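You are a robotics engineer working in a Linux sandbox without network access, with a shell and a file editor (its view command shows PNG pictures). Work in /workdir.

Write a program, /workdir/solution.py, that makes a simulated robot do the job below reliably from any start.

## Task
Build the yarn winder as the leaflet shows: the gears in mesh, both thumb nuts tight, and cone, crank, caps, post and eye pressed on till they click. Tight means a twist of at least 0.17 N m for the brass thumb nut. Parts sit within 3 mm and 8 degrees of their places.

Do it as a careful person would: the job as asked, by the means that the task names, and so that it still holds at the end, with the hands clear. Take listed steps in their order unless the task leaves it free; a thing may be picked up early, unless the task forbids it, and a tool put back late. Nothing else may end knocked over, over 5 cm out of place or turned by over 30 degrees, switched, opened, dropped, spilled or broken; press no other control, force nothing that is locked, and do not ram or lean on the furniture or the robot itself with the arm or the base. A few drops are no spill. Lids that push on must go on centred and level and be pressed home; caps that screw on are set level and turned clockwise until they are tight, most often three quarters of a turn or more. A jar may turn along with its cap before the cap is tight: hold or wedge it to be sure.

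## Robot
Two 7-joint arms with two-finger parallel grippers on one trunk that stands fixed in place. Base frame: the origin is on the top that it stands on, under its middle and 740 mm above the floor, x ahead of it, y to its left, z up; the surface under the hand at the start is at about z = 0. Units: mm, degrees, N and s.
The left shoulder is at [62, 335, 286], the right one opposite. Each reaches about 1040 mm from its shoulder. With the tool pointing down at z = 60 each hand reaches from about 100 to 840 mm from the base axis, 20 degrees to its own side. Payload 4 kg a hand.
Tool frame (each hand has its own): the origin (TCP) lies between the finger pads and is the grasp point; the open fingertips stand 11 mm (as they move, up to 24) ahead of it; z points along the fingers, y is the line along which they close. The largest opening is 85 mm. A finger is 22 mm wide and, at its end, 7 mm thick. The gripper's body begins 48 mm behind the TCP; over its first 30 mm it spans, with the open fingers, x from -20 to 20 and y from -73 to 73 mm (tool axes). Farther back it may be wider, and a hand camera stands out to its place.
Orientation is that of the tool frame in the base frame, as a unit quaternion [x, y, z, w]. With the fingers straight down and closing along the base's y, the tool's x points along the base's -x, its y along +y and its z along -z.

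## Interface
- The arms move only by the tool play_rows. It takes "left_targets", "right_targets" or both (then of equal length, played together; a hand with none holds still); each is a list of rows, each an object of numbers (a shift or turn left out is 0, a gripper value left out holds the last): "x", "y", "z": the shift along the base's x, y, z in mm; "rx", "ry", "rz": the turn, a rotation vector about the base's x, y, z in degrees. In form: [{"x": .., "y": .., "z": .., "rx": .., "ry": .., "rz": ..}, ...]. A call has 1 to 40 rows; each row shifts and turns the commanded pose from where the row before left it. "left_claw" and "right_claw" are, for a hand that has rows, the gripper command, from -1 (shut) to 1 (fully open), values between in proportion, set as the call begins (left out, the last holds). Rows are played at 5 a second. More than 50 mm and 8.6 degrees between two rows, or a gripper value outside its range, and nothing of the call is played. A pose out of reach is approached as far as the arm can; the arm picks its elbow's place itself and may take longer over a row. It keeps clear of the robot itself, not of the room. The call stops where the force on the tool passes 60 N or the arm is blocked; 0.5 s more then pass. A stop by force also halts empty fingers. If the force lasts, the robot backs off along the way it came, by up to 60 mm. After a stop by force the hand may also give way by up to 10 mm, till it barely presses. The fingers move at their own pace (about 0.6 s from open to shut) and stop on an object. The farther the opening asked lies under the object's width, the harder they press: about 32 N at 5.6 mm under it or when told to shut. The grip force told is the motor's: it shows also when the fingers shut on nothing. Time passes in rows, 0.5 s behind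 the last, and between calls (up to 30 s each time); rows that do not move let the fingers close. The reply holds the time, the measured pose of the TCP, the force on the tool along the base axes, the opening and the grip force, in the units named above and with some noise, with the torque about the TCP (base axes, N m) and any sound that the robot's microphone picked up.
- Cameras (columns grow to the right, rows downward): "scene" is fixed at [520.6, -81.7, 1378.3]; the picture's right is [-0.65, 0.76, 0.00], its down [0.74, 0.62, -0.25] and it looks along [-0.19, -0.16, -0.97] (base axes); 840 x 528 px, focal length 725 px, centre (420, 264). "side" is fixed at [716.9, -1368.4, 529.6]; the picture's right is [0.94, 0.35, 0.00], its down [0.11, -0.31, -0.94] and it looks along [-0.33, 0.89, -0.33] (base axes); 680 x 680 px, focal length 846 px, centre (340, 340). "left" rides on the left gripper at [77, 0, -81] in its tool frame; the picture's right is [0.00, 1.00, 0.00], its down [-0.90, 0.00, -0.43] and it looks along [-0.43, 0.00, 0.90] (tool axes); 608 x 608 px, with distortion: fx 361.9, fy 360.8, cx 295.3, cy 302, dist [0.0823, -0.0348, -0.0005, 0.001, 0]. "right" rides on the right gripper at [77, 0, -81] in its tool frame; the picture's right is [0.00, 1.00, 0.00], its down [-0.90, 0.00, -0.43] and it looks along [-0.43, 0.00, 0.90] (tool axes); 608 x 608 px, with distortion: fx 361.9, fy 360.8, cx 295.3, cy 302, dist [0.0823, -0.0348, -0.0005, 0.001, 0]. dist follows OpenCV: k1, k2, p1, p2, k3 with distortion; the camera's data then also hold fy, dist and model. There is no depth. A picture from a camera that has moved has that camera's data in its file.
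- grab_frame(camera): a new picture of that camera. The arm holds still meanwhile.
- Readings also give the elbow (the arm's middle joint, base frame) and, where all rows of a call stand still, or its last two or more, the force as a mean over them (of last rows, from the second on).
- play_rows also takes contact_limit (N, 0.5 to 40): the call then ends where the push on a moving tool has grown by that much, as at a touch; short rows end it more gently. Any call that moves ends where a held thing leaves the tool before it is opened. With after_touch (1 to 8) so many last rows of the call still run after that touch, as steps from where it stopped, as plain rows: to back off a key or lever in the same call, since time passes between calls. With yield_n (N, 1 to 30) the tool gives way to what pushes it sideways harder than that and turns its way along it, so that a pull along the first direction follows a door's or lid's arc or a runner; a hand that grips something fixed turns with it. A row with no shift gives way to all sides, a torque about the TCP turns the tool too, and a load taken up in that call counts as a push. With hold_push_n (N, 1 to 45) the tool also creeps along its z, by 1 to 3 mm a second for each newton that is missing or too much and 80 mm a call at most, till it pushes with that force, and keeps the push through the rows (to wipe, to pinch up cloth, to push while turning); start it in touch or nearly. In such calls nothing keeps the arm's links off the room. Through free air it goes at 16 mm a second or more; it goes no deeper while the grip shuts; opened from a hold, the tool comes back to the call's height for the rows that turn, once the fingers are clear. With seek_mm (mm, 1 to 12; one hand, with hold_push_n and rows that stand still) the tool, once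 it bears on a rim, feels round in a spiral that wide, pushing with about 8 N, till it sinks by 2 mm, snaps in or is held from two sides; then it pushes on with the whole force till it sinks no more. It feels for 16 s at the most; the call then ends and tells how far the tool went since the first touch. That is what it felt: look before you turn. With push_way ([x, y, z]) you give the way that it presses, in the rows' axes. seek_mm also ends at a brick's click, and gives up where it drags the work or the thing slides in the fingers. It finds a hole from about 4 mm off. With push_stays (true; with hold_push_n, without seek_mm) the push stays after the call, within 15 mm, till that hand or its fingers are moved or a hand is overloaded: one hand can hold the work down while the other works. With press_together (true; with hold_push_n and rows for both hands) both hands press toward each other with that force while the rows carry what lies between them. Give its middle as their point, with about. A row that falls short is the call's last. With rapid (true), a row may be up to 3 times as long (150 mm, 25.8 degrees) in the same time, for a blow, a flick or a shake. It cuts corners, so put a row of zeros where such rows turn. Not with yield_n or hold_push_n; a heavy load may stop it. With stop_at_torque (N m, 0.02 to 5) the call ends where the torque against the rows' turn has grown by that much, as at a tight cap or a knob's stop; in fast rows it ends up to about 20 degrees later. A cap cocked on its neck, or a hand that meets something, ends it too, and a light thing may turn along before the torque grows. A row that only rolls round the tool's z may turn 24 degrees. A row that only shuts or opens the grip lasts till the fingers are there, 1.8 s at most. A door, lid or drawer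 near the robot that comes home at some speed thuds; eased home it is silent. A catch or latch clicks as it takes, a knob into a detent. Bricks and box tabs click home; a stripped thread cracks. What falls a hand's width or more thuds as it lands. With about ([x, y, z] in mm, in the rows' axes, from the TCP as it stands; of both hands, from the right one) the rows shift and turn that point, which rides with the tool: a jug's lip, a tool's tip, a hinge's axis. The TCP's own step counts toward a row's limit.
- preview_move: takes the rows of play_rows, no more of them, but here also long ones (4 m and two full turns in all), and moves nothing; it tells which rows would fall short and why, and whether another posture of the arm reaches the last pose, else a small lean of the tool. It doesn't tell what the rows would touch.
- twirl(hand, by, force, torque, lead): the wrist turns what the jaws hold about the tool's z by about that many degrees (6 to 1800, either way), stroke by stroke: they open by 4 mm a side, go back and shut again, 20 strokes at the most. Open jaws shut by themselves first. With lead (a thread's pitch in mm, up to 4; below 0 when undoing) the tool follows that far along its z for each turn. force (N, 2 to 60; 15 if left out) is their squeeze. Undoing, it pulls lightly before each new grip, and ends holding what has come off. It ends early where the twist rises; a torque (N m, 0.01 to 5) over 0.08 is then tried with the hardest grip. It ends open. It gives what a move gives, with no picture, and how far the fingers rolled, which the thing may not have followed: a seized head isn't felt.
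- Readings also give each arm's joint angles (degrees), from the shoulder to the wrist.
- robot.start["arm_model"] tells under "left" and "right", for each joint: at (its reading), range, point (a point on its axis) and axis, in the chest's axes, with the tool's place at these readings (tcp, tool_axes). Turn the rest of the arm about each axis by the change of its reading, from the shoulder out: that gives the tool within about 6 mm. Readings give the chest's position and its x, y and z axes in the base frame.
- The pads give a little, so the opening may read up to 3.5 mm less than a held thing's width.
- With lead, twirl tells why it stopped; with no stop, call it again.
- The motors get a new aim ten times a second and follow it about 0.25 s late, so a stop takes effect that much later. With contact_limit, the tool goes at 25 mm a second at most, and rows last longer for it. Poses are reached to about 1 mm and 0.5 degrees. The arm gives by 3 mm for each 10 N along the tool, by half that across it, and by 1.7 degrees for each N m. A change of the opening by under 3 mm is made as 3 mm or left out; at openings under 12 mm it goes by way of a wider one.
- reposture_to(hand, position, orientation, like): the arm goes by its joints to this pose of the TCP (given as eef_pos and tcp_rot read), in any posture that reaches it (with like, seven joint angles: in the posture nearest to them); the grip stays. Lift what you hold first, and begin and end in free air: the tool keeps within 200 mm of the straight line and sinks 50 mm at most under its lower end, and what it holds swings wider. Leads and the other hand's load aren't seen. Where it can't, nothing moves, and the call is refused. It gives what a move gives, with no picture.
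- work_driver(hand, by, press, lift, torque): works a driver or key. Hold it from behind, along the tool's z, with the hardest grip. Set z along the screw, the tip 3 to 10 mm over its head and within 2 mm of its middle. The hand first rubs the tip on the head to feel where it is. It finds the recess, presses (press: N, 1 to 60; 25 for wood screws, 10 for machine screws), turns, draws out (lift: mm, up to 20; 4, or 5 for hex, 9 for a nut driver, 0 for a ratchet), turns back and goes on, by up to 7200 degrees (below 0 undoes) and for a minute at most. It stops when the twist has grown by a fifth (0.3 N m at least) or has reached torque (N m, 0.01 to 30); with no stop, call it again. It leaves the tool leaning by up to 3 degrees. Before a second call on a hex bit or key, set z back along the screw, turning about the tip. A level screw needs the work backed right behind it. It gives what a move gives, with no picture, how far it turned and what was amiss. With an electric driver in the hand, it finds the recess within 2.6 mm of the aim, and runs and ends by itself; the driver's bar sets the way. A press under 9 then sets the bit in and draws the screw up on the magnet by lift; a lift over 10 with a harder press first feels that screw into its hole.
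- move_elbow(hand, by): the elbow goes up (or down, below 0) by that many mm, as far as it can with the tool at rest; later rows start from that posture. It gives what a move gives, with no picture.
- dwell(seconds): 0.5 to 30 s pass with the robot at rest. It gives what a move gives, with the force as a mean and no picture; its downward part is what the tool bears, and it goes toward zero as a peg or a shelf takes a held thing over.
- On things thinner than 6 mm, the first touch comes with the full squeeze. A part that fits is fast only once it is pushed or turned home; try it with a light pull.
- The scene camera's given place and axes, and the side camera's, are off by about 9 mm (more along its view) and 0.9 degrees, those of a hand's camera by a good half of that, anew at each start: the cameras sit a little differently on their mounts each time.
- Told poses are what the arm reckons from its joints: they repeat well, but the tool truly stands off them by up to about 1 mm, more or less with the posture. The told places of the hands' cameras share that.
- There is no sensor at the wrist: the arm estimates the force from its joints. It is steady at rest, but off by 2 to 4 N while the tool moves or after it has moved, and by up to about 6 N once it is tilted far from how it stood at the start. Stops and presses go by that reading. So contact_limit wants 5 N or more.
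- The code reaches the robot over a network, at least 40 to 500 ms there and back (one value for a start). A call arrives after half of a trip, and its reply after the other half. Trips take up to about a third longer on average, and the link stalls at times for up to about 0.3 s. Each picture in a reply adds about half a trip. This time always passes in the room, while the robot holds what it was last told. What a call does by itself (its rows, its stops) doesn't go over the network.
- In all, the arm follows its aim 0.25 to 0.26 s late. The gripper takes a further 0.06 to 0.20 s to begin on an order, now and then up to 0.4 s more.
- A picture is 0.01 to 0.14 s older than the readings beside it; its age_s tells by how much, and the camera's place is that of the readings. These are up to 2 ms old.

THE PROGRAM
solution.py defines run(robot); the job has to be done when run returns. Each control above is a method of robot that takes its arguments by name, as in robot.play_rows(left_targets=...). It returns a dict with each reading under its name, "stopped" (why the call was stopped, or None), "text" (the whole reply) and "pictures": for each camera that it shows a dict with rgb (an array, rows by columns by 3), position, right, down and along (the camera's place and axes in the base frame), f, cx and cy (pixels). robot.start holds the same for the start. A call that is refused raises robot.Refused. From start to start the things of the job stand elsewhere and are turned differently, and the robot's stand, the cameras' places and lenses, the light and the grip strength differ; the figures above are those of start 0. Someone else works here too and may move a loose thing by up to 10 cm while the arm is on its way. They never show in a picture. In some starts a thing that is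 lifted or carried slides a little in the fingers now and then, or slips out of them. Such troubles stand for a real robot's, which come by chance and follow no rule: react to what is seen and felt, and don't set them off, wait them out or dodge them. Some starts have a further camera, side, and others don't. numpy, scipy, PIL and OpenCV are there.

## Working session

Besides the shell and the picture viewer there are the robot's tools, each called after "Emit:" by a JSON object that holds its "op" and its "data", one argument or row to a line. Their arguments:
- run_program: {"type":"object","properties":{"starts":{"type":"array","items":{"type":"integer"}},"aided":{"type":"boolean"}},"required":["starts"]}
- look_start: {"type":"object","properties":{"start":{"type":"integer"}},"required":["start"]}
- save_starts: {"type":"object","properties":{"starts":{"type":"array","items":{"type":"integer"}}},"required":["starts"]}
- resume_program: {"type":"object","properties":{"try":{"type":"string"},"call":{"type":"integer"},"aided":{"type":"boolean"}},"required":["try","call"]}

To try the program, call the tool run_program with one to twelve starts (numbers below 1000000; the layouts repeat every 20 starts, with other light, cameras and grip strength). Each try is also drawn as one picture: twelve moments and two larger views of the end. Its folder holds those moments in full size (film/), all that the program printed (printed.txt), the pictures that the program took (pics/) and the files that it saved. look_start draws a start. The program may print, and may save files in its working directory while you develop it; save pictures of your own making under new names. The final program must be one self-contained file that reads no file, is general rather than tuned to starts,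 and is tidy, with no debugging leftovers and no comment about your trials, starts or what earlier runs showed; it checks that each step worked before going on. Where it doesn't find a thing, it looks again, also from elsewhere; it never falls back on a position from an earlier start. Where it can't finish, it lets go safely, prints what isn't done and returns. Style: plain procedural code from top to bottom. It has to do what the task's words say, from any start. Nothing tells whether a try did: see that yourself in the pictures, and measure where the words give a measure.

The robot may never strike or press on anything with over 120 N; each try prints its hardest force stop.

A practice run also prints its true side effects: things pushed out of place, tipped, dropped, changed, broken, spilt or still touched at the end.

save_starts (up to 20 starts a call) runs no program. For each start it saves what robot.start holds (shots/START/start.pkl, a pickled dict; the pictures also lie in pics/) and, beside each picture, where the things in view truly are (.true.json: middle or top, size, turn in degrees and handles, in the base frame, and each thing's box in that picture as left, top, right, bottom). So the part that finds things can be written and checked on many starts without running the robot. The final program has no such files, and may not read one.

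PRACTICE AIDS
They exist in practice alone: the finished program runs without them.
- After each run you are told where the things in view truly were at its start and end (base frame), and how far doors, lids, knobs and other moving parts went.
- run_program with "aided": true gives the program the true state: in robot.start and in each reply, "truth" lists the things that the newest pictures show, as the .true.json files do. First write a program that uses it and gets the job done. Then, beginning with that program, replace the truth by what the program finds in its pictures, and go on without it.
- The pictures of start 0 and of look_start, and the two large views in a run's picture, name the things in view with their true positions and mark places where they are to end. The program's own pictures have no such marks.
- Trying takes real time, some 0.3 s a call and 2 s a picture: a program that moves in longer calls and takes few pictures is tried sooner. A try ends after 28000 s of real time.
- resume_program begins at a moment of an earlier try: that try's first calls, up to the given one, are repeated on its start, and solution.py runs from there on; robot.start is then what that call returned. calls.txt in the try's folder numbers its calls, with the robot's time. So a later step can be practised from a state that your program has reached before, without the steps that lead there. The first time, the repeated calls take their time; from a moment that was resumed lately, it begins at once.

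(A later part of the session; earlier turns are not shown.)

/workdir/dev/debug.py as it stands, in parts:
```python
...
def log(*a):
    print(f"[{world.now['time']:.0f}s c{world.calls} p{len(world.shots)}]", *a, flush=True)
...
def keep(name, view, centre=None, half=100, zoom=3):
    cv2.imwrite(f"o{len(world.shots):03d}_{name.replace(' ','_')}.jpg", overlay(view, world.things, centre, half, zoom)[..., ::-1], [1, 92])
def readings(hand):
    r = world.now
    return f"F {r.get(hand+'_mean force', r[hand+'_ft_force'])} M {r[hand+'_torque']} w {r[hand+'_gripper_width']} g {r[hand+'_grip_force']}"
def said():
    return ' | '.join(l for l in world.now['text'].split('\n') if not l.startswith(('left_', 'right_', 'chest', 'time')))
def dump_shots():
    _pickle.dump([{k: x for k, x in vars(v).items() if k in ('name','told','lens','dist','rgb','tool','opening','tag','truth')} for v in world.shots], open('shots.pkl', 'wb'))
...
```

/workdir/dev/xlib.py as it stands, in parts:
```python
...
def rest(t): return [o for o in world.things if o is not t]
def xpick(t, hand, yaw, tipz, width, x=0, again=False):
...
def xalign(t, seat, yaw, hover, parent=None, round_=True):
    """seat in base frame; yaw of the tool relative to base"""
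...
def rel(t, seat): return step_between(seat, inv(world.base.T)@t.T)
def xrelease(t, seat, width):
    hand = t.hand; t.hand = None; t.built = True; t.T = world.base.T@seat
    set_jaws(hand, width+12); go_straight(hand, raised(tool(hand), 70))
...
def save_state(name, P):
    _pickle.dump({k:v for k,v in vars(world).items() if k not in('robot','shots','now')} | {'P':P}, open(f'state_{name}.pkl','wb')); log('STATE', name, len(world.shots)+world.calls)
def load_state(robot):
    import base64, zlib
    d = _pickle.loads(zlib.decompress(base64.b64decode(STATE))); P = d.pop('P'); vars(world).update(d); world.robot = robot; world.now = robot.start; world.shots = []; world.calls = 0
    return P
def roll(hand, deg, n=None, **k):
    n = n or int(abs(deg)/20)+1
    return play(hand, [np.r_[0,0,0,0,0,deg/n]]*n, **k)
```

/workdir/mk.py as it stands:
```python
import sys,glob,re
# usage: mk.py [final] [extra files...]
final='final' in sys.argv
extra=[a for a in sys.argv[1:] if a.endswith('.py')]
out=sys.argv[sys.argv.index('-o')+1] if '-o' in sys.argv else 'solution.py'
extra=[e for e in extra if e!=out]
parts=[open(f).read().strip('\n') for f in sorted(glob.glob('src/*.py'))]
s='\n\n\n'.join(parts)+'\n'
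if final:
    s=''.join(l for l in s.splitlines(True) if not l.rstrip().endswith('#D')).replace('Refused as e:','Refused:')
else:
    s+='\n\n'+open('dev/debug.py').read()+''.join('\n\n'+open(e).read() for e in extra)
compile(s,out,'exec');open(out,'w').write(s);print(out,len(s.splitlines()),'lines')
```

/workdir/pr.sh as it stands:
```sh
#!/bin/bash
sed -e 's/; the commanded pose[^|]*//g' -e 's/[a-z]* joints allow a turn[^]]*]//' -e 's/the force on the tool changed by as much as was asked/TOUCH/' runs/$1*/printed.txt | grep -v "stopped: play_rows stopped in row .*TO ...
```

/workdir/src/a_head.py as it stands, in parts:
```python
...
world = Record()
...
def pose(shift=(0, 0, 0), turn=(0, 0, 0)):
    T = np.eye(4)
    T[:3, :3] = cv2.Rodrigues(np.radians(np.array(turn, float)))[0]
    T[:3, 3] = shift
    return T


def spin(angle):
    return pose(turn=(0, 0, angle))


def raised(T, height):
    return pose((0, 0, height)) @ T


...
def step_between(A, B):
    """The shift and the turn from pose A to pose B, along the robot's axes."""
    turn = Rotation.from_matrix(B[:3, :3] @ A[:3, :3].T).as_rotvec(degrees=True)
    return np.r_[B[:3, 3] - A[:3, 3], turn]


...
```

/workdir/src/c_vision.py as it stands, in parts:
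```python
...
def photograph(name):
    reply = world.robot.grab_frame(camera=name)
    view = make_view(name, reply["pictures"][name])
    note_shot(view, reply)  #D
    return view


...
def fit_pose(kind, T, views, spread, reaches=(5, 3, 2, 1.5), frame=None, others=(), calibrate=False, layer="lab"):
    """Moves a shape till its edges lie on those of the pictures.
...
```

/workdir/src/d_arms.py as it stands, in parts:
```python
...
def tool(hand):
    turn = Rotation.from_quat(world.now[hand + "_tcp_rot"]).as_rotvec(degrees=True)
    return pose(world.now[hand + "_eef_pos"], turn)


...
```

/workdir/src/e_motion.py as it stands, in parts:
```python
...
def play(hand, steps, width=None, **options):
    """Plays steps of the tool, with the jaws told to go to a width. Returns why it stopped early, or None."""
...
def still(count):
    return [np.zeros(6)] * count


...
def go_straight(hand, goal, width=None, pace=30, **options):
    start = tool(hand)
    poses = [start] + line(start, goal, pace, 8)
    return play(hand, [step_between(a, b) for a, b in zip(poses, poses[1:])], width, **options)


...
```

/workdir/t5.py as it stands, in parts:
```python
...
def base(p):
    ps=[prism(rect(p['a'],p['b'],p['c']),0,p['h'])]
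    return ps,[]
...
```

Emit:
{"op": "resume_program", "data": {
  "try": "011_start3",
  "call": 156,
  "aided": true
}}

```text
start 3: the program ran to its end; ended at 557 s after 60 calls; force stops 0; side effects: none; picture: runs/013_start3/film.png
truly, at the start (base frame, mm): brass bush middle [447.0, 6.0, 14.0], turned 105.0 degrees; brass bush middle [332.0, 182.0, 14.0], turned 28.0 degrees; brass bush middle [222.0, 84.0, 14.0], turned -12.0 degrees; blue pinion middle [464.0, 102.0, 33.0], turned 129.0 degrees; white double gear middle [157.0, 109.0, 19.0], turned 161.0 degrees; green drive gear middle [346.0, -354.0, 33.0], turned -4.0 degrees; black spacer middle [175.0, -10.0, 16.0], turned -176.0 degrees; black spacer middle [339.0, -452.0, 16.0], turned -48.0 degrees; grey bridge plate middle [486.0, -115.0, 16.0], turned -90.0 degrees; white crank grip middle [202.0, -174.0, 12.0], turned -114.0 degrees; blue platter middle [410.0, 222.0, 14.0], turned -130.0 degrees; brass thumb nut middle [501.0, -447.0, 7.0], turned -179.0 degrees; brass thumb nut middle [437.0, -289.0, 7.0], turned 140.0 degrees; purple crank middle [600.0, -381.0, 12.0], turned -45.0 degrees; black end cap middle [431.0, -447.0, 7.0], turned 44.0 degrees; white yarn cone middle [575.0, 181.0, 17.0], turned -178.0 degrees
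truly, at the end (base frame, mm): blue pinion middle [370.0, -73.0, 50.0], turned 89.0 degrees; white double gear middle [369.0, -112.0, 36.0], turned 90.0 degrees; green drive gear middle [369.0, -154.0, 50.0], turned 89.0 degrees; black spacer middle [370.0, -43.0, 30.0], turned -86.0 degrees; black spacer middle [369.0, -196.0, 30.0], turned -139.0 degrees; grey bridge plate middle [370.0, -119.0, 50.0], turned -91.0 degrees; white crank grip middle [202.0, -174.0, 12.0], turned -114.0 degrees; blue platter middle [410.0, 222.0, 14.0], turned -130.0 degrees; brass thumb nut middle [501.0, -447.0, 7.0], turned -179.0 degrees; brass thumb nut middle [369.0, -196.0, 61.0], turned 62.0 degrees; purple crank middle [600.0, -381.0, 12.0], turned -45.0 degrees; black end cap middle [431.0, -447.0, 7.0], turned 44.0 degrees; white yarn cone middle [575.0, 181.0, 17.0], turned -178.0 degrees; green cone cap middle [329.0, 46.0, 8.0], turned 146.0 degrees; grey guide post middle [499.0, 194.0, 51.0], turned -118.0 degrees; green yarn eye middle [169.0, -339.0, 8.0], turned 97.0 degrees
9 -330.0] | stopped in row 2 (right hand): the torque grew by the amount asked; the commanded pose is now the measured one
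[507s c25 p3] 4 0.4 0.12 turned 71.7 F [-1.4, -1.9, 2.3] M [0.08, 0.3, 0.02] w 24.8 g 32.2 right joints allow a turn about the tool's z of: [110.0, -360.0]
[515s c29 p3] 4 0.5 -0.07 turned 72.1 F [-3.3, 1.6, 3.6] M [-0.31, 0.06, 0.11] w 24.8 g 32.6 right joints allow a turn about the tool's z of: [110.0, -360.0]
[520s c31 p4] [([369.0, -196.0, 61.0], 62.0)]
[522s c33 p4]    stopped: play_rows stopped in row 2 (right hand): the torque grew by the amount asked; the commanded pose is now the measured one
[522s c33 p4] 15 0.15 -0.05 turned 1.7 F [0.1, 1.9, 0.2] M [-0.23, 0.02, -0.19] w 24.8 g 33.0 -320.0] | stopped in row 2 (right hand): the torque grew by the amount asked; the commanded pose is now the measured one
[527s c37 p4]    stopped: play_rows stopped in row 2 (right hand): the torque grew by the amount asked; the commanded pose is now the measured one
[527s c37 p4] 15 0.2 -0.06 turned 2.5 F [0.4, 1.5, -0.2] M [-0.23, 0.18, -0.05] w 24.8 g 32.4 -320.0] | stopped in row 2 (right hand): the torque grew by the amount asked; the commanded pose is now the measured one
[532s c41 p4]    stopped: play_rows stopped in row 4 (right hand): the torque grew by the amount asked; the commanded pose is now the measured one
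[532s c41 p4] 15 0.25 0.12 turned 11.8 F [1.7, 0.2, -0.4] M [-0.22, 0.27, -0.06] w 24.8 g 32.5 -330.0] | stopped in row 4 (right hand): the torque grew by the amount asked; the commanded pose is now the measured one
[537s c45 p4]    stopped: play_rows stopped in row 3 (right hand): the torque grew by the amount asked; the commanded pose is now the measured one
[537s c45 p4] 15 0.3 -0.02 turned 6.6 F [-1.3, 1.1, -0.9] M [-0.15, -0.1, -0.17] w 24.4 g 32.7 -330.0] | stopped in row 3 (right hand): the torque grew by the amount asked; the commanded pose is now the measured one
[543s c49 p4]    stopped: play_rows stopped in row 4 (right hand): the torque grew by the amount asked; the commanded pose is now the measured one
[543s c49 p4] 15 0.4 -0.08 turned 13.0 F [-0.5, -1.0, 0.2] M [0.09, -0.02, -0.14] w 24.8 g 32.8 -330.0] | stopped in row 4 (right hand): the torque grew by the amount asked; the commanded pose is now the measured one
[552s c53 p4] 15 0.5 0.07 turned 71.9 F [-2.1, 1.8, 2.5] M [-0.16, 0.0, 0.16] w 24.8 g 32.7 right joints allow a turn about the tool's z of: [110.0, -360.0]
[556s c55 p5] [([369.0, -196.0, 61.0], 62.0)]
```

```bash
cd /workdir; W=400 ./pr.sh 013 | grep -v "stopped: play"
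```

```text
[433s c2 p0]    stopped: twirl the twist at the wrist rose to the torque asked for
[433s c2 p1] twirl 0.2 F [0.04, -2.09, -0.28] M [0.21, -0.01, -0.07] w 38.0 g 0.0 fingers rolled: 93.0 | strokes: 3 | stopped: the twist at the wrist rose to the torque asked for [([370.0, -196.0, 61.0], 74.0)]
[448s c4 p1]    stopped: twirl the twist at the wrist rose to the torque asked for
[448s c4 p2] twirl 0.2 F [0.83, 0.54, -1.05] M [-0.16, 0.11, -0.04] w 37.6 g 0.1 fingers rolled: 2.0 | strokes: 2 | stopped: the twist at the wrist rose to the torque asked for [([370.0, -196.0, 61.0], 67.0)]
[479s c6 p2]    stopped: twirl the twist at the wrist rose to the torque asked for
[479s c6 p3] twirl 0.3 F [0.87, 0.36, -1.26] M [-0.07, -0.1, 0.0] w 36.8 g 0.1 fingers rolled: 163.0 | strokes: 4 | stopped: the twist at the wrist rose to the torque asked for [([370.0, -196.0, 61.0], 62.0)]
[483s c9 p3] 4 0.15 -0.08 turned 7.1 F [2.9, 0.1, 1.7] M [-0.3, 0.14, -0.16] w 24.8 g 32.6 -330.0] | stopped in row 2 (right hand): the torque grew by the amount asked
[488s c13 p3] 4 0.2 0.09 turned 14.0 F [0.5, 2.4, -0.7] M [-0.48, 0.08, -0.16] w 24.8 g 32.8 -330.0] | stopped in row 3 (right hand): the torque grew by the amount asked
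[494s c17 p3] 4 0.25 0.1 turned 72.1 F [0.8, 0.2, 1.2] M [-0.25, 0.05, 0.0] w 24.8 g 32.1 
[501s c21 p3] 4 0.3 -0.14 turned 5.6 F [0.5, -0.5, 0.3] M [-0.2, -0.03, -0.2] w 24.8 g 32.9 -330.0] | stopped in row 2 (right hand): the torque grew by the amount asked
[507s c25 p3] 4 0.4 0.12 turned 71.7 F [-1.4, -1.9, 2.3] M [0.08, 0.3, 0.02] w 24.8 g 32.2 
[515s c29 p3] 4 0.5 -0.07 turned 72.1 F [-3.3, 1.6, 3.6] M [-0.31, 0.06, 0.11] w 24.8 g 32.6 
[520s c31 p4] [([369.0, -196.0, 61.0], 62.0)]
[522s c33 p4] 15 0.15 -0.05 turned 1.7 F [0.1, 1.9, 0.2] M [-0.23, 0.02, -0.19] w 24.8 g 33.0 -320.0] | stopped in row 2 (right hand): the torque grew by the amount asked
[527s c37 p4] 15 0.2 -0.06 turned 2.5 F [0.4, 1.5, -0.2] M [-0.23, 0.18, -0.05] w 24.8 g 32.4 -320.0] | stopped in row 2 (right hand): the torque grew by the amount asked
[532s c41 p4] 15 0.25 0.12 turned 11.8 F [1.7, 0.2, -0.4] M [-0.22, 0.27, -0.06] w 24.8 g 32.5 -330.0] | stopped in row 4 (right hand): the torque grew by the amount asked
[537s c45 p4] 15 0.3 -0.02 turned 6.6 F [-1.3, 1.1, -0.9] M [-0.15, -0.1, -0.17] w 24.4 g 32.7 -330.0] | stopped in row 3 (right hand): the torque grew by the amount asked
[543s c49 p4] 15 0.4 -0.08 turned 13.0 F [-0.5, -1.0, 0.2] M [0.09, -0.02, -0.14] w 24.8 g 32.8 -330.0] | stopped in row 4 (right hand): the torque grew by the amount asked
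[552s c53 p4] 15 0.5 0.07 turned 71.9 F [-2.1, 1.8, 2.5] M [-0.16, 0.0, 0.16] w 24.8 g 32.7 
[556s c55 p5] [([369.0, -196.0, 61.0], 62.0)]
```

```bash
cd /workdir
cat > dev/exp2.py <<'EOF'
def tr(h, name='nut'):
    v = photograph(h); return [(e['name'][-7:], e['centre'], e['yaw']) for e in v.truth if any(n in e['name'] for n in name.split()) and e['centre'][2]>30], v
def run(robot):
    P = load_state(robot); h='right'; t=P['n2']; seat = pose((92,0,54))
    try:
        xrelease(t, seat, 25)
        t = P['n1']; xpick(t, h, 180, 3, 25); seat = pose((-62,0,54))
        goal = xalign(t, seat, 36, 22)
        go_straight(h, goal(14.5)); log('  hover', rel(t,seat), readings(h))
        go_straight(h, goal(-2), pace=4, contact_limit=7); log('  down', rel(t,seat), readings(h), said())
        if rel(t,seat)[2] > 8: play(h, still(3), hold_push_n=6, seek_mm=2); log('  seek', rel(t,seat), readings(h), said())
        home = goal(1); t.hand=None; t.built=True; t.T = world.base.T@raised(seat,5)
        for i in range(38):
            st = play(h, still(1)+[np.r_[0,0,0,0,0,-18]]*4, 0, **({'stop_at_torque':.3} if i>20 and i<36 else {})); log(i, readings(h), st and 'STOP', step_between(home, tool(h)))
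            d = step_between(tool(h), home)
            play(h, still(1)+[np.r_[d[:5],0], *[np.r_[0,0,0,0,0,d[5]/4]]*4], 33)
            if i%6==0 or i==37:
                a, v = tr(h); B0=world.base.T; B, s = fit_pose('base', B0, [v], (2,2,.3,0,0,1), others=rest(world.base))
                t.T, s2 = fit_pose('nut', t.T, [v], (.3,.3,3,0,0,0), others=rest(t)); log(a, 'base', step_between(B0,B), 'nut', rel(t,seat), s2)
        keep('nut', v, t.T[:3,3], 200, 2)
        go_straight(h, raised(tool(h), 70))
        h='left'; t = P['platter']; xpick(t, h, 140-45, 13, 24); seat = pose((-31,0,71))@spin(45)
        save_state('platter', P)
        log(tr(h,'platter pinion')[0])
        goal = xalign(t, seat, 180, 22)
        go_straight(h, goal(14)); log('  hover', rel(t,seat), readings(h))
        go_straight(h, goal(-2), pace=4, contact_limit=7); log('  down', rel(t,seat), readings(h), said(), tr(h,'platter pinion')[0])
        for i in range(8):
            roll(h, 10, 2, hold_push_n=4); log('  roll', rel(t,seat), readings(h), said(), tr(h,'platter pinion gear')[0])
        play(h, still(5), hold_push_n=15); log('  push', rel(t,seat), readings(h), said())
    finally:
        dump_shots()
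EOF
python3 mk.py dev/xlib.py dev/state.py dev/exp2.py; tail -2 runs/013*/calls.txt
```

```text
solution.py 878 lines
215 556.3 s play_rows
216 556.7 s grab_frame
```

Emit:
{"op": "resume_program", "data": {
  "try": "013_start3",
  "call": 216,
  "aided": true
}}

```text
start 3: the program ran to its end; ended at 813 s after 136 calls; force stops 0; side effects: wd platter is still touched; picture: runs/014_start3/film.png
truly, at the start (base frame, mm): brass bush middle [447.0, 6.0, 14.0], turned 105.0 degrees; brass bush middle [332.0, 182.0, 14.0], turned 28.0 degrees; brass bush middle [222.0, 84.0, 14.0], turned -12.0 degrees; blue pinion middle [464.0, 102.0, 33.0], turned 129.0 degrees; white double gear middle [157.0, 109.0, 19.0], turned 161.0 degrees; green drive gear middle [346.0, -354.0, 33.0], turned -4.0 degrees; black spacer middle [175.0, -10.0, 16.0], turned -176.0 degrees; black spacer middle [339.0, -452.0, 16.0], turned -48.0 degrees; grey bridge plate middle [486.0, -115.0, 16.0], turned -90.0 degrees; white crank grip middle [202.0, -174.0, 12.0], turned -114.0 degrees; blue platter middle [410.0, 222.0, 14.0], turned -130.0 degrees; brass thumb nut middle [501.0, -447.0, 7.0], turned -179.0 degrees; brass thumb nut middle [437.0, -289.0, 7.0], turned 140.0 degrees; purple crank middle [600.0, -381.0, 12.0], turned -45.0 degrees; black end cap middle [431.0, -447.0, 7.0], turned 44.0 degrees; white yarn cone middle [575.0, 181.0, 17.0], turned -178.0 degrees
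truly, at the end (base frame, mm): blue pinion middle [370.0, -71.0, 49.0], turned 91.0 degrees; white double gear middle [369.0, -110.0, 36.0], turned 90.0 degrees; green drive gear middle [369.0, -152.0, 50.0], turned 89.0 degrees; black spacer middle [370.0, -40.0, 30.0], turned -86.0 degrees; black spacer middle [369.0, -194.0, 30.0], turned -139.0 degrees; grey bridge plate middle [370.0, -116.0, 50.0], turned -91.0 degrees; white crank grip middle [202.0, -174.0, 12.0], turned -114.0 degrees; blue platter middle [371.0, -76.0, 95.0], turned -47.0 degrees; brass thumb nut middle [370.0, -40.0, 61.0], turned -81.0 degrees; brass thumb nut middle [368.0, -194.0, 61.0], turned 62.0 degrees; purple crank middle [600.0, -381.0, 12.0], turned -45.0 degrees; black end cap middle [431.0, -447.0, 7.0], turned 44.0 degrees; white yarn cone middle [575.0, 181.0, 17.0], turned -178.0 degrees; green cone cap middle [329.0, 46.0, 8.0], turned 146.0 degrees; grey guide post middle [499.0, 194.0, 51.0], turned -118.0 degrees; green yarn eye middle [169.0, -339.0, 8.0], turned 97.0 degrees
ol's z of: [200.0, -240.0] [(' pinion', [370.0, -71.0, 50.0], 89.0), ('le gear', [369.0, -110.0, 36.0], 90.0), ('ve gear', [369.0, -152.0, 50.0], 89.0), ('platter', [370.0, -76.0, 95.0], -107.0)]
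[802s c106 p19]   roll [  0.31  -0.37  11.26  -0.15  -0.15 -52.05] F [0.3, -1.2, 3.6] M [0.24, -0.21, -0.11] w 23.7 g 33.1 left joints allow a turn about the tool's z of: [210.0, -230.0] [(' pinion', [370.0, -71.0, 50.0], 89.0), ('le gear', [369.0, -110.0, 36.0], 90.0), ('ve gear', [369.0, -152.0, 50.0], 89.0), ('platter', [370.0, -76.0, 96.0], -97.0)]
[803s c107 p20]   roll [  0.15  -0.46  11.25  -0.05  -0.17 -41.84] F [1.1, -1.1, 3.1] M [0.13, 0.02, -0.12] w 23.7 g 32.5 left joints allow a turn about the tool's z of: [220.0, -220.0] [(' pinion', [370.0, -70.0, 50.0], 90.0), ('le gear', [369.0, -110.0, 36.0], 90.0), ('ve gear', [369.0, -152.0, 50.0], 89.0), ('platter', [371.0, -75.0, 96.0], -87.0)]
[805s c108 p21]   roll [  0.15  -0.7   11.26   0.06  -0.07 -31.87] F [0.3, -0.1, 4.9] M [0.15, -0.09, 0.0] w 23.7 g 32.8 left joints allow a turn about the tool's z of: [230.0, -210.0] [(' pinion', [370.0, -71.0, 50.0], 90.0), ('le gear', [369.0, -110.0, 36.0], 90.0), ('ve gear', [369.0, -152.0, 50.0], 89.0), ('platter', [370.0, -75.0, 96.0], -77.0)]
[807s c109 p22]   roll [  0.14  -1.07  11.26  -0.3   -0.18 -22.12] F [0.0, -1.0, 4.1] M [0.2, -0.1, -0.05] w 23.7 g 33.0 left joints allow a turn about the tool's z of: [240.0, -200.0] [(' pinion', [370.0, -71.0, 50.0], 91.0), ('le gear', [369.0, -110.0, 36.0], 90.0), ('ve gear', [369.0, -152.0, 50.0], 89.0), ('platter', [371.0, -75.0, 96.0], -67.0)]
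[809s c110 p23]   roll [  0.3   -1.3   11.26  -0.2   -0.2  -12.11] F [-1.0, -0.6, 3.6] M [0.13, -0.32, -0.07] w 23.7 g 33.1 left joints allow a turn about the tool's z of: [250.0, -190.0] [(' pinion', [370.0, -71.0, 50.0], 91.0), ('le gear', [369.0, -110.0, 36.0], 90.0), ('ve gear', [369.0, -152.0, 50.0], 89.0), ('platter', [370.0, -75.0, 96.0], -57.0)]
[810s c111 p24]   roll [ 0.47 -1.59 11.26 -0.21 -0.22 -1.93] F [-1.4, -1.6, 3.5] M [0.28, -0.3, -0.09] w 23.7 g 33.3 left joints allow a turn about the tool's z of: [260.0, -180.0] [(' pinion', [370.0, -70.0, 50.0], 91.0), ('le gear', [369.0, -110.0, 36.0], 90.0), ('ve gear', [369.0, -152.0, 50.0], 89.0), ('platter', [370.0, -75.0, 96.0], -47.0)]
[813s c112 p24]   push [ 1.08 -1.2  11.16 -0.1  -0.22 -1.93] F [-1.79, 0.51, 13.44] M [0.2, -0.17, -0.12] w 23.7 g 33.0 left joints allow a turn about the tool's z of: [260.0, -180.0]
```

```bash
cd /workdir; W=300 ./pr.sh 014 | grep -v "stopped: play"
```

```text
[563s c4 p1] pick nut (501.9,-446.4,-0.0) yaw 0.2 lean 0.0 moved [ 0.92  0.55 -0.05  0.    0.    0.19] score 0.74
[567s c6 p1]   at [-0.42 -0.15  0.58  0.11 -0.   -0.23] F [0.1, 2.1, 1.5] M [-0.41, -0.11, 0.03] w 39.6 g 0.1
[568s c7 p1]   shut [ 0.08 -0.05  0.68  0.11 -0.    0.34] F [0.94, 0.72, 1.26] M [-0.02, 0.03, -0.02] w 24.8 g 32.4
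[576s c10 p2] align base (369.8,-104.5,-0.1) yaw -90.3 lean 0.0 0.63 in hand [-1.17  0.05  0.04  0.   -0.06  0.1 ] 0.67
[577s c11 p2]   hover [   0.58    0.58   14.95    0.03    0.38 -144.01] F [-1.7, 0.4, -0.8] M [-0.15, -0.32, 0.05] w 24.8 g 32.8
[579s c12 p2]   down [   0.08   -0.03    5.75    0.03    0.38 -144.01] F [-0.3, 1.2, 1.6] M [-0.17, -0.16, 0.09] w 24.8 g 33.4  | stopped in row 5 (right hand): TOUCH
[581s c13 p2] 0 F [-2.1, -1.2, 1.5] M [-0.04, 0.0, 0.02] w 24.8 g 32.7 None [ -0.77  -0.12   4.74   0.1    0.21 -71.91]
[583s c14 p3] [('umb nut', [368.0, -42.0, 67.0], -126.0), ('umb nut', [369.0, -196.0, 61.0], 63.0)] base [-1.47  0.25 -0.06  0.    0.    0.58] nut [ 0.63 -0.85  3.65  0.    0.    0.  ] 0.3932727861896595
[586s c15 p3] 1 F [-2.8, -4.7, 0.3] M [0.05, 0.38, -0.02] w 24.8 g 32.8 None [ -1.37  -1.22   0.24  -0.18   0.21 -72.07]
[591s c17 p3] 2 F [-4.2, -3.7, 2.1] M [-0.33, 0.15, -0.12] w 24.8 g 32.5 None [  0.03  -0.42  -0.46   0.04   0.1  -71.76]
[596s c19 p3] 3 F [-4.0, -3.3, 0.3] M [-0.15, 0.02, -0.04] w 24.8 g 32.9 None [  0.73   0.68   0.34   0.32   0.1  -72.07]
[601s c21 p3] 4 F [-1.2, -3.3, 1.0] M [-0.12, 0.24, -0.1] w 24.4 g 32.6 None [  0.23  -0.02   0.04  -0.02  -0.28 -72.17]
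[606s c23 p3] 5 F [-3.9, -1.9, -1.7] M [-0.04, -0.31, -0.04] w 24.8 g 32.6 None [  0.53   0.78  -0.06  -0.02  -0.28 -72.07]
[611s c25 p3] 6 F [-3.0, -2.2, -0.3] M [-0.07, -0.03, -0.15] w 24.8 g 32.8 None [  0.03   0.08   0.24  -0.34   0.16 -72.07]
[613s c26 p4] [('umb nut', [370.0, -41.0, 66.0], 167.0), ('umb nut', [369.0, -195.0, 61.0], 62.0)] base [-0.32  1.51 -0.08  0.    0.   -0.18] nut [-0.07  0.16  2.37  0.    0.    0.  ] 0.43241648084294865
[616s c27 p4] 7 F [-0.8, -0.7, -2.3] M [-0.29, -0.01, 0.0] w 24.8 g 33.0 None [ -0.37  -0.42  -0.36   0.37   0.2  -71.91]
[620s c29 p4] 8 F [-3.3, -1.6, 2.7] M [-0.16, 0.15, -0.04] w 24.8 g 32.4 None [ -0.27  -0.12   0.24  -0.34  -0.12 -71.76]
[626s c31 p4] 9 F [-3.5, -4.0, 0.8] M [-0.01, 0.13, -0.01] w 24.4 g 32.6 None [ -0.27  -0.22   0.04   0.1    0.21 -72.07]
[630s c33 p4] 10 F [-3.8, -2.8, 1.4] M [-0.03, -0.02, -0.09] w 24.8 g 32.7 None [  0.13   0.08   0.04   0.26  -0.01 -71.91]
[635s c35 p4] 11 F [-2.1, -2.2, 1.4] M [-0.24, 0.02, -0.01] w 24.8 g 32.9 None [  0.73   0.38  -0.16   0.15  -0.23 -72.17]
[641s c37 p4] 12 F [0.0, -2.4, -0.6] M [0.09, -0.04, -0.14] w 24.8 g 32.3 None [  0.43   0.18   0.74  -0.12  -0.23 -71.66]
[643s c38 p5] [('umb nut', [371.0, -41.0, 64.0], 95.0), ('umb nut', [369.0, -194.0, 61.0], 62.0)] base [ 0.11  2.22  0.09  0.    0.   -0.45] nut [-0.71  0.99  1.27  0.    0.    0.  ] 0.42448269758846063
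[646s c39 p5] 13 F [1.3, -0.6, -0.4] M [-0.12, 0.03, 0.09] w 24.8 g 33.0 None [  0.33   0.38   0.24  -0.29  -0.01 -72.07]
[651s c41 p5] 14 F [-0.9, 0.8, -0.6] M [-0.32, -0.05, -0.05] w 24.4 g 33.0 None [ -0.67  -0.12  -0.66   0.1    0.21 -72.07]
[655s c43 p5] 15 F [-1.6, -0.2, -0.2] M [-0.17, 0.39, 0.01] w 24.8 g 32.9 None [ -0.87  -0.22   0.44  -0.07   0.15 -71.91]
[660s c45 p5] 16 F [-3.6, -1.2, -0.1] M [0.12, 0.03, 0.02] w 24.8 g 32.9 None [ -0.47  -0.12  -0.26  -0.07   0.15 -71.91]
[665s c47 p5] 17 F [-3.8, -0.6, 0.3] M [-0.14, 0.07, 0.01] w 24.8 g 32.4 None [  1.03  -0.12   0.04   0.48   0.15 -72.07]
[670s c49 p5] 18 F [0.8, 1.2, 0.9] M [0.3, 0.15, 0.02] w 24.8 g 33.1 None [  1.03   1.08   0.14   0.37  -0.34 -72.17]
[672s c50 p6] [('umb nut', [371.0, -40.0, 63.0], 24.0), ('umb nut', [368.0, -194.0, 61.0], 62.0)] base [ 0.13  2.47  0.03  0.    0.   -0.53] nut [-1.07  1.18 -0.03  0.    0.    0.  ] 0.48198615415973806
[675s c51 p6] 19 F [-0.8, 2.4, 2.2] M [-0.12, 0.17, -0.01] w 24.4 g 32.4 None [ -0.27  -0.12   0.14  -0.45  -0.33 -71.76]
[680s c53 p6] 20 F [-0.4, 1.5, -0.2] M [-0.14, 0.29, 0.04] w 24.8 g 32.6 None [ -0.67  -0.32  -0.36  -0.23   0.1  -72.17]
[685s c55 p6] 21 F [-2.5, -1.3, 3.8] M [-0.16, 0.45, 0.02] w 24.8 g 32.9 None [ -0.57  -0.22   1.04  -0.39   0.32 -72.07]
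[690s c57 p6] 22 F [-1.6, 1.6, -0.7] M [-0.11, 0.27, 0.04] w 24.8 g 32.8 None [  0.83  -0.12  -1.26   0.37   0.2  -71.76]
[694s c59 p6] 23 F [0.4, 2.4, -0.1] M [-0.13, 0.08, -0.09] w 24.8 g 32.8 None [  0.03   0.78   0.54   0.2   -0.12 -72.07]
[699s c61 p6] 24 F [-2.9, -0.6, -1.5] M [-0.07, 0.06, 0.03] w 24.4 g 32.8 None [ -0.17  -0.32   0.04  -0.13  -0.23 -72.42]
[702s c62 p7] [('umb nut', [371.0, -40.0, 62.0], -47.0), ('umb nut', [368.0, -194.0, 61.0], 62.0)] base [ 0.16  2.46  0.04  0.    0.   -0.45] nut [-1.23  1.03 -1.08  0.    0.    0.  ] 0.4995242042543703
[705s c63 p7] 25 F [-0.9, -0.1, 0.8] M [-0.15, 0.31, 0.05] w 24.8 g 32.1 None [ -0.17  -0.02  -0.16  -0.07  -0.12 -71.76]
[710s c65 p7] 26 F [-2.2, -4.1, -1.7] M [0.25, 0.18, -0.01] w 24.8 g 32.8 None [  0.43  -0.12  -0.16  -0.12   0.05 -72.07]
[715s c67 p7] 27 F [0.6, -1.5, 1.8] M [0.01, 0.2, -0.01] w 24.8 g 33.1 None [ -0.17  -0.22   1.04   0.21   0.15 -71.91]
[720s c69 p7] 28 F [-0.6, 0.1, -0.8] M [-0.1, 0.31, -0.12] w 24.8 g 32.6 None [ -0.07  -0.12  -0.26  -0.01  -0.01 -71.76]
[725s c71 p7] 29 F [-0.9, -0.7, 0.0] M [-0.02, 0.36, -0.07] w 24.4 g 32.8 None [ -0.07   0.18   0.44   0.04   0.1  -72.01]
[729s c73 p7] 30 F [0.2, -0.2, 0.2] M [0.11, -0.1, -0.06] w 24.8 g 32.4 STOP [  1.23   0.88  -0.26   0.1   -0.34 -61.49]
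[732s c74 p8] [('umb nut', [371.0, -40.0, 61.0], -78.0), ('umb nut', [368.0, -194.0, 61.0], 62.0)] base [ 0.09  2.53 -0.03  0.    0.   -0.76] nut [-1.53  1.2  -1.71  0.    0.    0.  ] 0.5643616603632012
[734s c75 p8] 31 F [1.6, -0.1, -0.3] M [0.04, -0.03, -0.15] w 24.8 g 32.8 STOP [ 1.03  0.78  0.64  0.26 -0.39 -9.92]
[739s c77 p8] 32 F [0.8, -1.8, -0.4] M [-0.01, -0.18, 0.1] w 24.8 g 32.7 None [  0.63   0.08   0.44   0.16   0.32 -71.76]
[743s c79 p8] 33 F [1.3, -0.9, -0.9] M [-0.4, -0.22, -0.05] w 24.8 g 32.4 STOP [  1.23   0.68  -0.26   0.2   -0.23 -16.69]
[748s c81 p8] 34 F [1.7, -0.5, 0.3] M [-0.11, -0.09, 0.19] w 24.8 g 32.4 None [ -0.17   0.88   0.44   0.37  -0.07 -72.07]
[753s c83 p8] 35 F [-1.7, -2.8, 0.5] M [-0.02, -0.24, 0.17] w 24.8 g 32.7 None [ -0.57  -0.22   0.04  -0.34   0.16 -72.07]
[758s c85 p8] 36 F [-2.3, -1.8, -0.5] M [0.18, -0.11, -0.07] w 24.8 g 33.0 None [ -0.27   0.48   0.04   0.15   0.04 -71.91]
[760s c86 p9] [('umb nut', [370.0, -40.0, 61.0], -81.0), ('umb nut', [368.0, -194.0, 61.0], 62.0)] base [-0.48  2.65 -0.11  0.    0.   -0.35] nut [-1.61  1.02 -2.76  0.    0.    0.  ] 0.4606196184068686
[763s c87 p9] 37 F [-1.6, -0.3, -1.0] M [0.03, -0.05, 0.02] w 24.8 g 32.3 None [ -0.17   0.58   0.24   0.48   0.15 -72.07]
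[765s c88 p10] [('umb nut', [370.0, -40.0, 61.0], -81.0), ('umb nut', [368.0, -194.0, 61.0], 62.0)] base [-0.35  2.54  0.11  0.    0.   -0.38] nut [-1.88  0.7  -1.92  0.    0.    0.  ] 0.4655611926248697
[772s c91 p12] MOVED {'name': 'blue platter', 'centre': [477.0, 267.0, 14.0], 'size': [56.0, 56.0, 27.0], 'yaw': -122.0, 'tilt': 0, 'foot_top_z': [0.0, 27.0]}
[775s c93 p13] pick platter (477.5,268.3,-0.0) yaw -122.6 lean 0.0 moved [ 0.49  1.28 -0.03  0.    0.   -0.59] score 0.63
[779s c95 p13]   at [-0.19 -0.68  0.7  -0.    0.   -0.06] F [-1.0, -1.0, 1.4] M [0.21, -0.09, 0.08] w 38.0 g 0.0
[780s c96 p13]   shut [ 0.01 -0.68  1.2  -0.08 -0.08 -0.06] F [-1.02, -0.86, 1.61] M [0.18, -0.12, 0.09] w 23.7 g 32.9
[781s c97 p13] STATE platter 110
[781s c97 p14] [(' pinion', [370.0, -71.0, 50.0], 89.0), ('platter', [477.0, 268.0, 63.0], -122.0)]
[793s c101 p15] align base (370.1,-104.5,-0.3) yaw -90.7 lean 0.0 0.92 in hand [-0.5  -0.87 -0.03  0.17 -0.12 -0.48] 0.56
[795s c102 p15]   hover [  0.09   0.68  14.16   0.18   0.22 -82.03] F [-1.7, -0.7, 1.1] M [0.23, -0.29, -0.05] w 23.7 g 32.9
[796s c103 p16]   down [  0.5    0.17  11.16   0.05   0.11 -82.03] F [0.0, -2.2, 3.1] M [0.57, -0.04, 0.0] w 23.7 g 32.6  | stopped in row 4 (left hand): TOUCH
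[798s c104 p17]   roll [  0.45   0.56  11.26   0.02   0.1  -71.97] F [0.0, -0.6, 2.7] M [0.22, -0.21, 0.1] w 23.7 g 32.8  [(' pinion', [370.0, -71.0, 50.0], 89.0), ('le gear', [369.0, -110.0, 36.0], 90.0), ('ve gear', [369.0, -152.0, 50.0], 89.0), ('platter', [370.0, -76.0, 95.0], -117.0)]
[800s c105 p18]   roll [  0.36   0.22  11.26   0.     0.09 -62.09] F [-1.7, -0.7, 4.3] M [0.09, -0.4, -0.08] w 23.7 g 32.6  [(' pinion', [370.0, -71.0, 50.0], 89.0), ('le gear', [369.0, -110.0, 36.0], 90.0), ('ve gear', [369.0, -152.0, 50.0], 89.0), ('platter', [370.0, -76.0, 95.0], -107.0)]
[802s c106 p19]   roll [  0.31  -0.37  11.26  -0.15  -0.15 -52.05] F [0.3, -1.2, 3.6] M [0.24, -0.21, -0.11] w 23.7 g 33.1  [(' pinion', [370.0, -71.0, 50.0], 89.0), ('le gear', [369.0, -110.0, 36.0], 90.0), ('ve gear', [369.0, -152.0, 50.0], 89.0), ('platter', [370.0, -76.0, 96.0], -97.0)]
[803s c107 p20]   roll [  0.15  -0.46  11.25  -0.05  -0.17 -41.84] F [1.1, -1.1, 3.1] M [0.13, 0.02, -0.12] w 23.7 g 32.5  [(' pinion', [370.0, -70.0, 50.0], 90.0), ('le gear', [369.0, -110.0, 36.0], 90.0), ('ve gear', [369.0, -152.0, 50.0], 89.0), ('platter', [371.0, -75.0, 96.0], -87.0)]
[805s c108 p21]   roll [  0.15  -0.7   11.26   0.06  -0.07 -31.87] F [0.3, -0.1, 4.9] M [0.15, -0.09, 0.0] w 23.7 g 32.8  [(' pinion', [370.0, -71.0, 50.0], 90.0), ('le gear', [369.0, -110.0, 36.0], 90.0), ('ve gear', [369.0, -152.0, 50.0], 89.0), ('platter', [370.0, -75.0, 96.0], -77.0)]
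[807s c109 p22]   roll [  0.14  -1.07  11.26  -0.3   -0.18 -22.12] F [0.0, -1.0, 4.1] M [0.2, -0.1, -0.05] w 23.7 g 33.0  [(' pinion', [370.0, -71.0, 50.0], 91.0), ('le gear', [369.0, -110.0, 36.0], 90.0), ('ve gear', [369.0, -152.0, 50.0], 89.0), ('platter', [371.0, -75.0, 96.0], -67.0)]
[809s c110 p23]   roll [  0.3   -1.3   11.26  -0.2   -0.2  -12.11] F [-1.0, -0.6, 3.6] M [0.13, -0.32, -0.07] w 23.7 g 33.1  [(' pinion', [370.0, -71.0, 50.0], 91.0), ('le gear', [369.0, -110.0, 36.0], 90.0), ('ve gear', [369.0, -152.0, 50.0], 89.0), ('platter', [370.0, -75.0, 96.0], -57.0)]
[810s c111 p24]   roll [ 0.47 -1.59 11.26 -0.21 -0.22 -1.93] F [-1.4, -1.6, 3.5] M [0.28, -0.3, -0.09] w 23.7 g 33.3  [(' pinion', [370.0, -70.0, 50.0], 91.0), ('le gear', [369.0, -110.0, 36.0], 90.0), ('ve gear', [369.0, -152.0, 50.0], 89.0), ('platter', [370.0, -75.0, 96.0], -47.0)]
[813s c112 p24]   push [ 1.08 -1.2  11.16 -0.1  -0.22 -1.93] F [-1.79, 0.51, 13.44] M [0.2, -0.17, -0.12] w 23.7 g 33.0 
```

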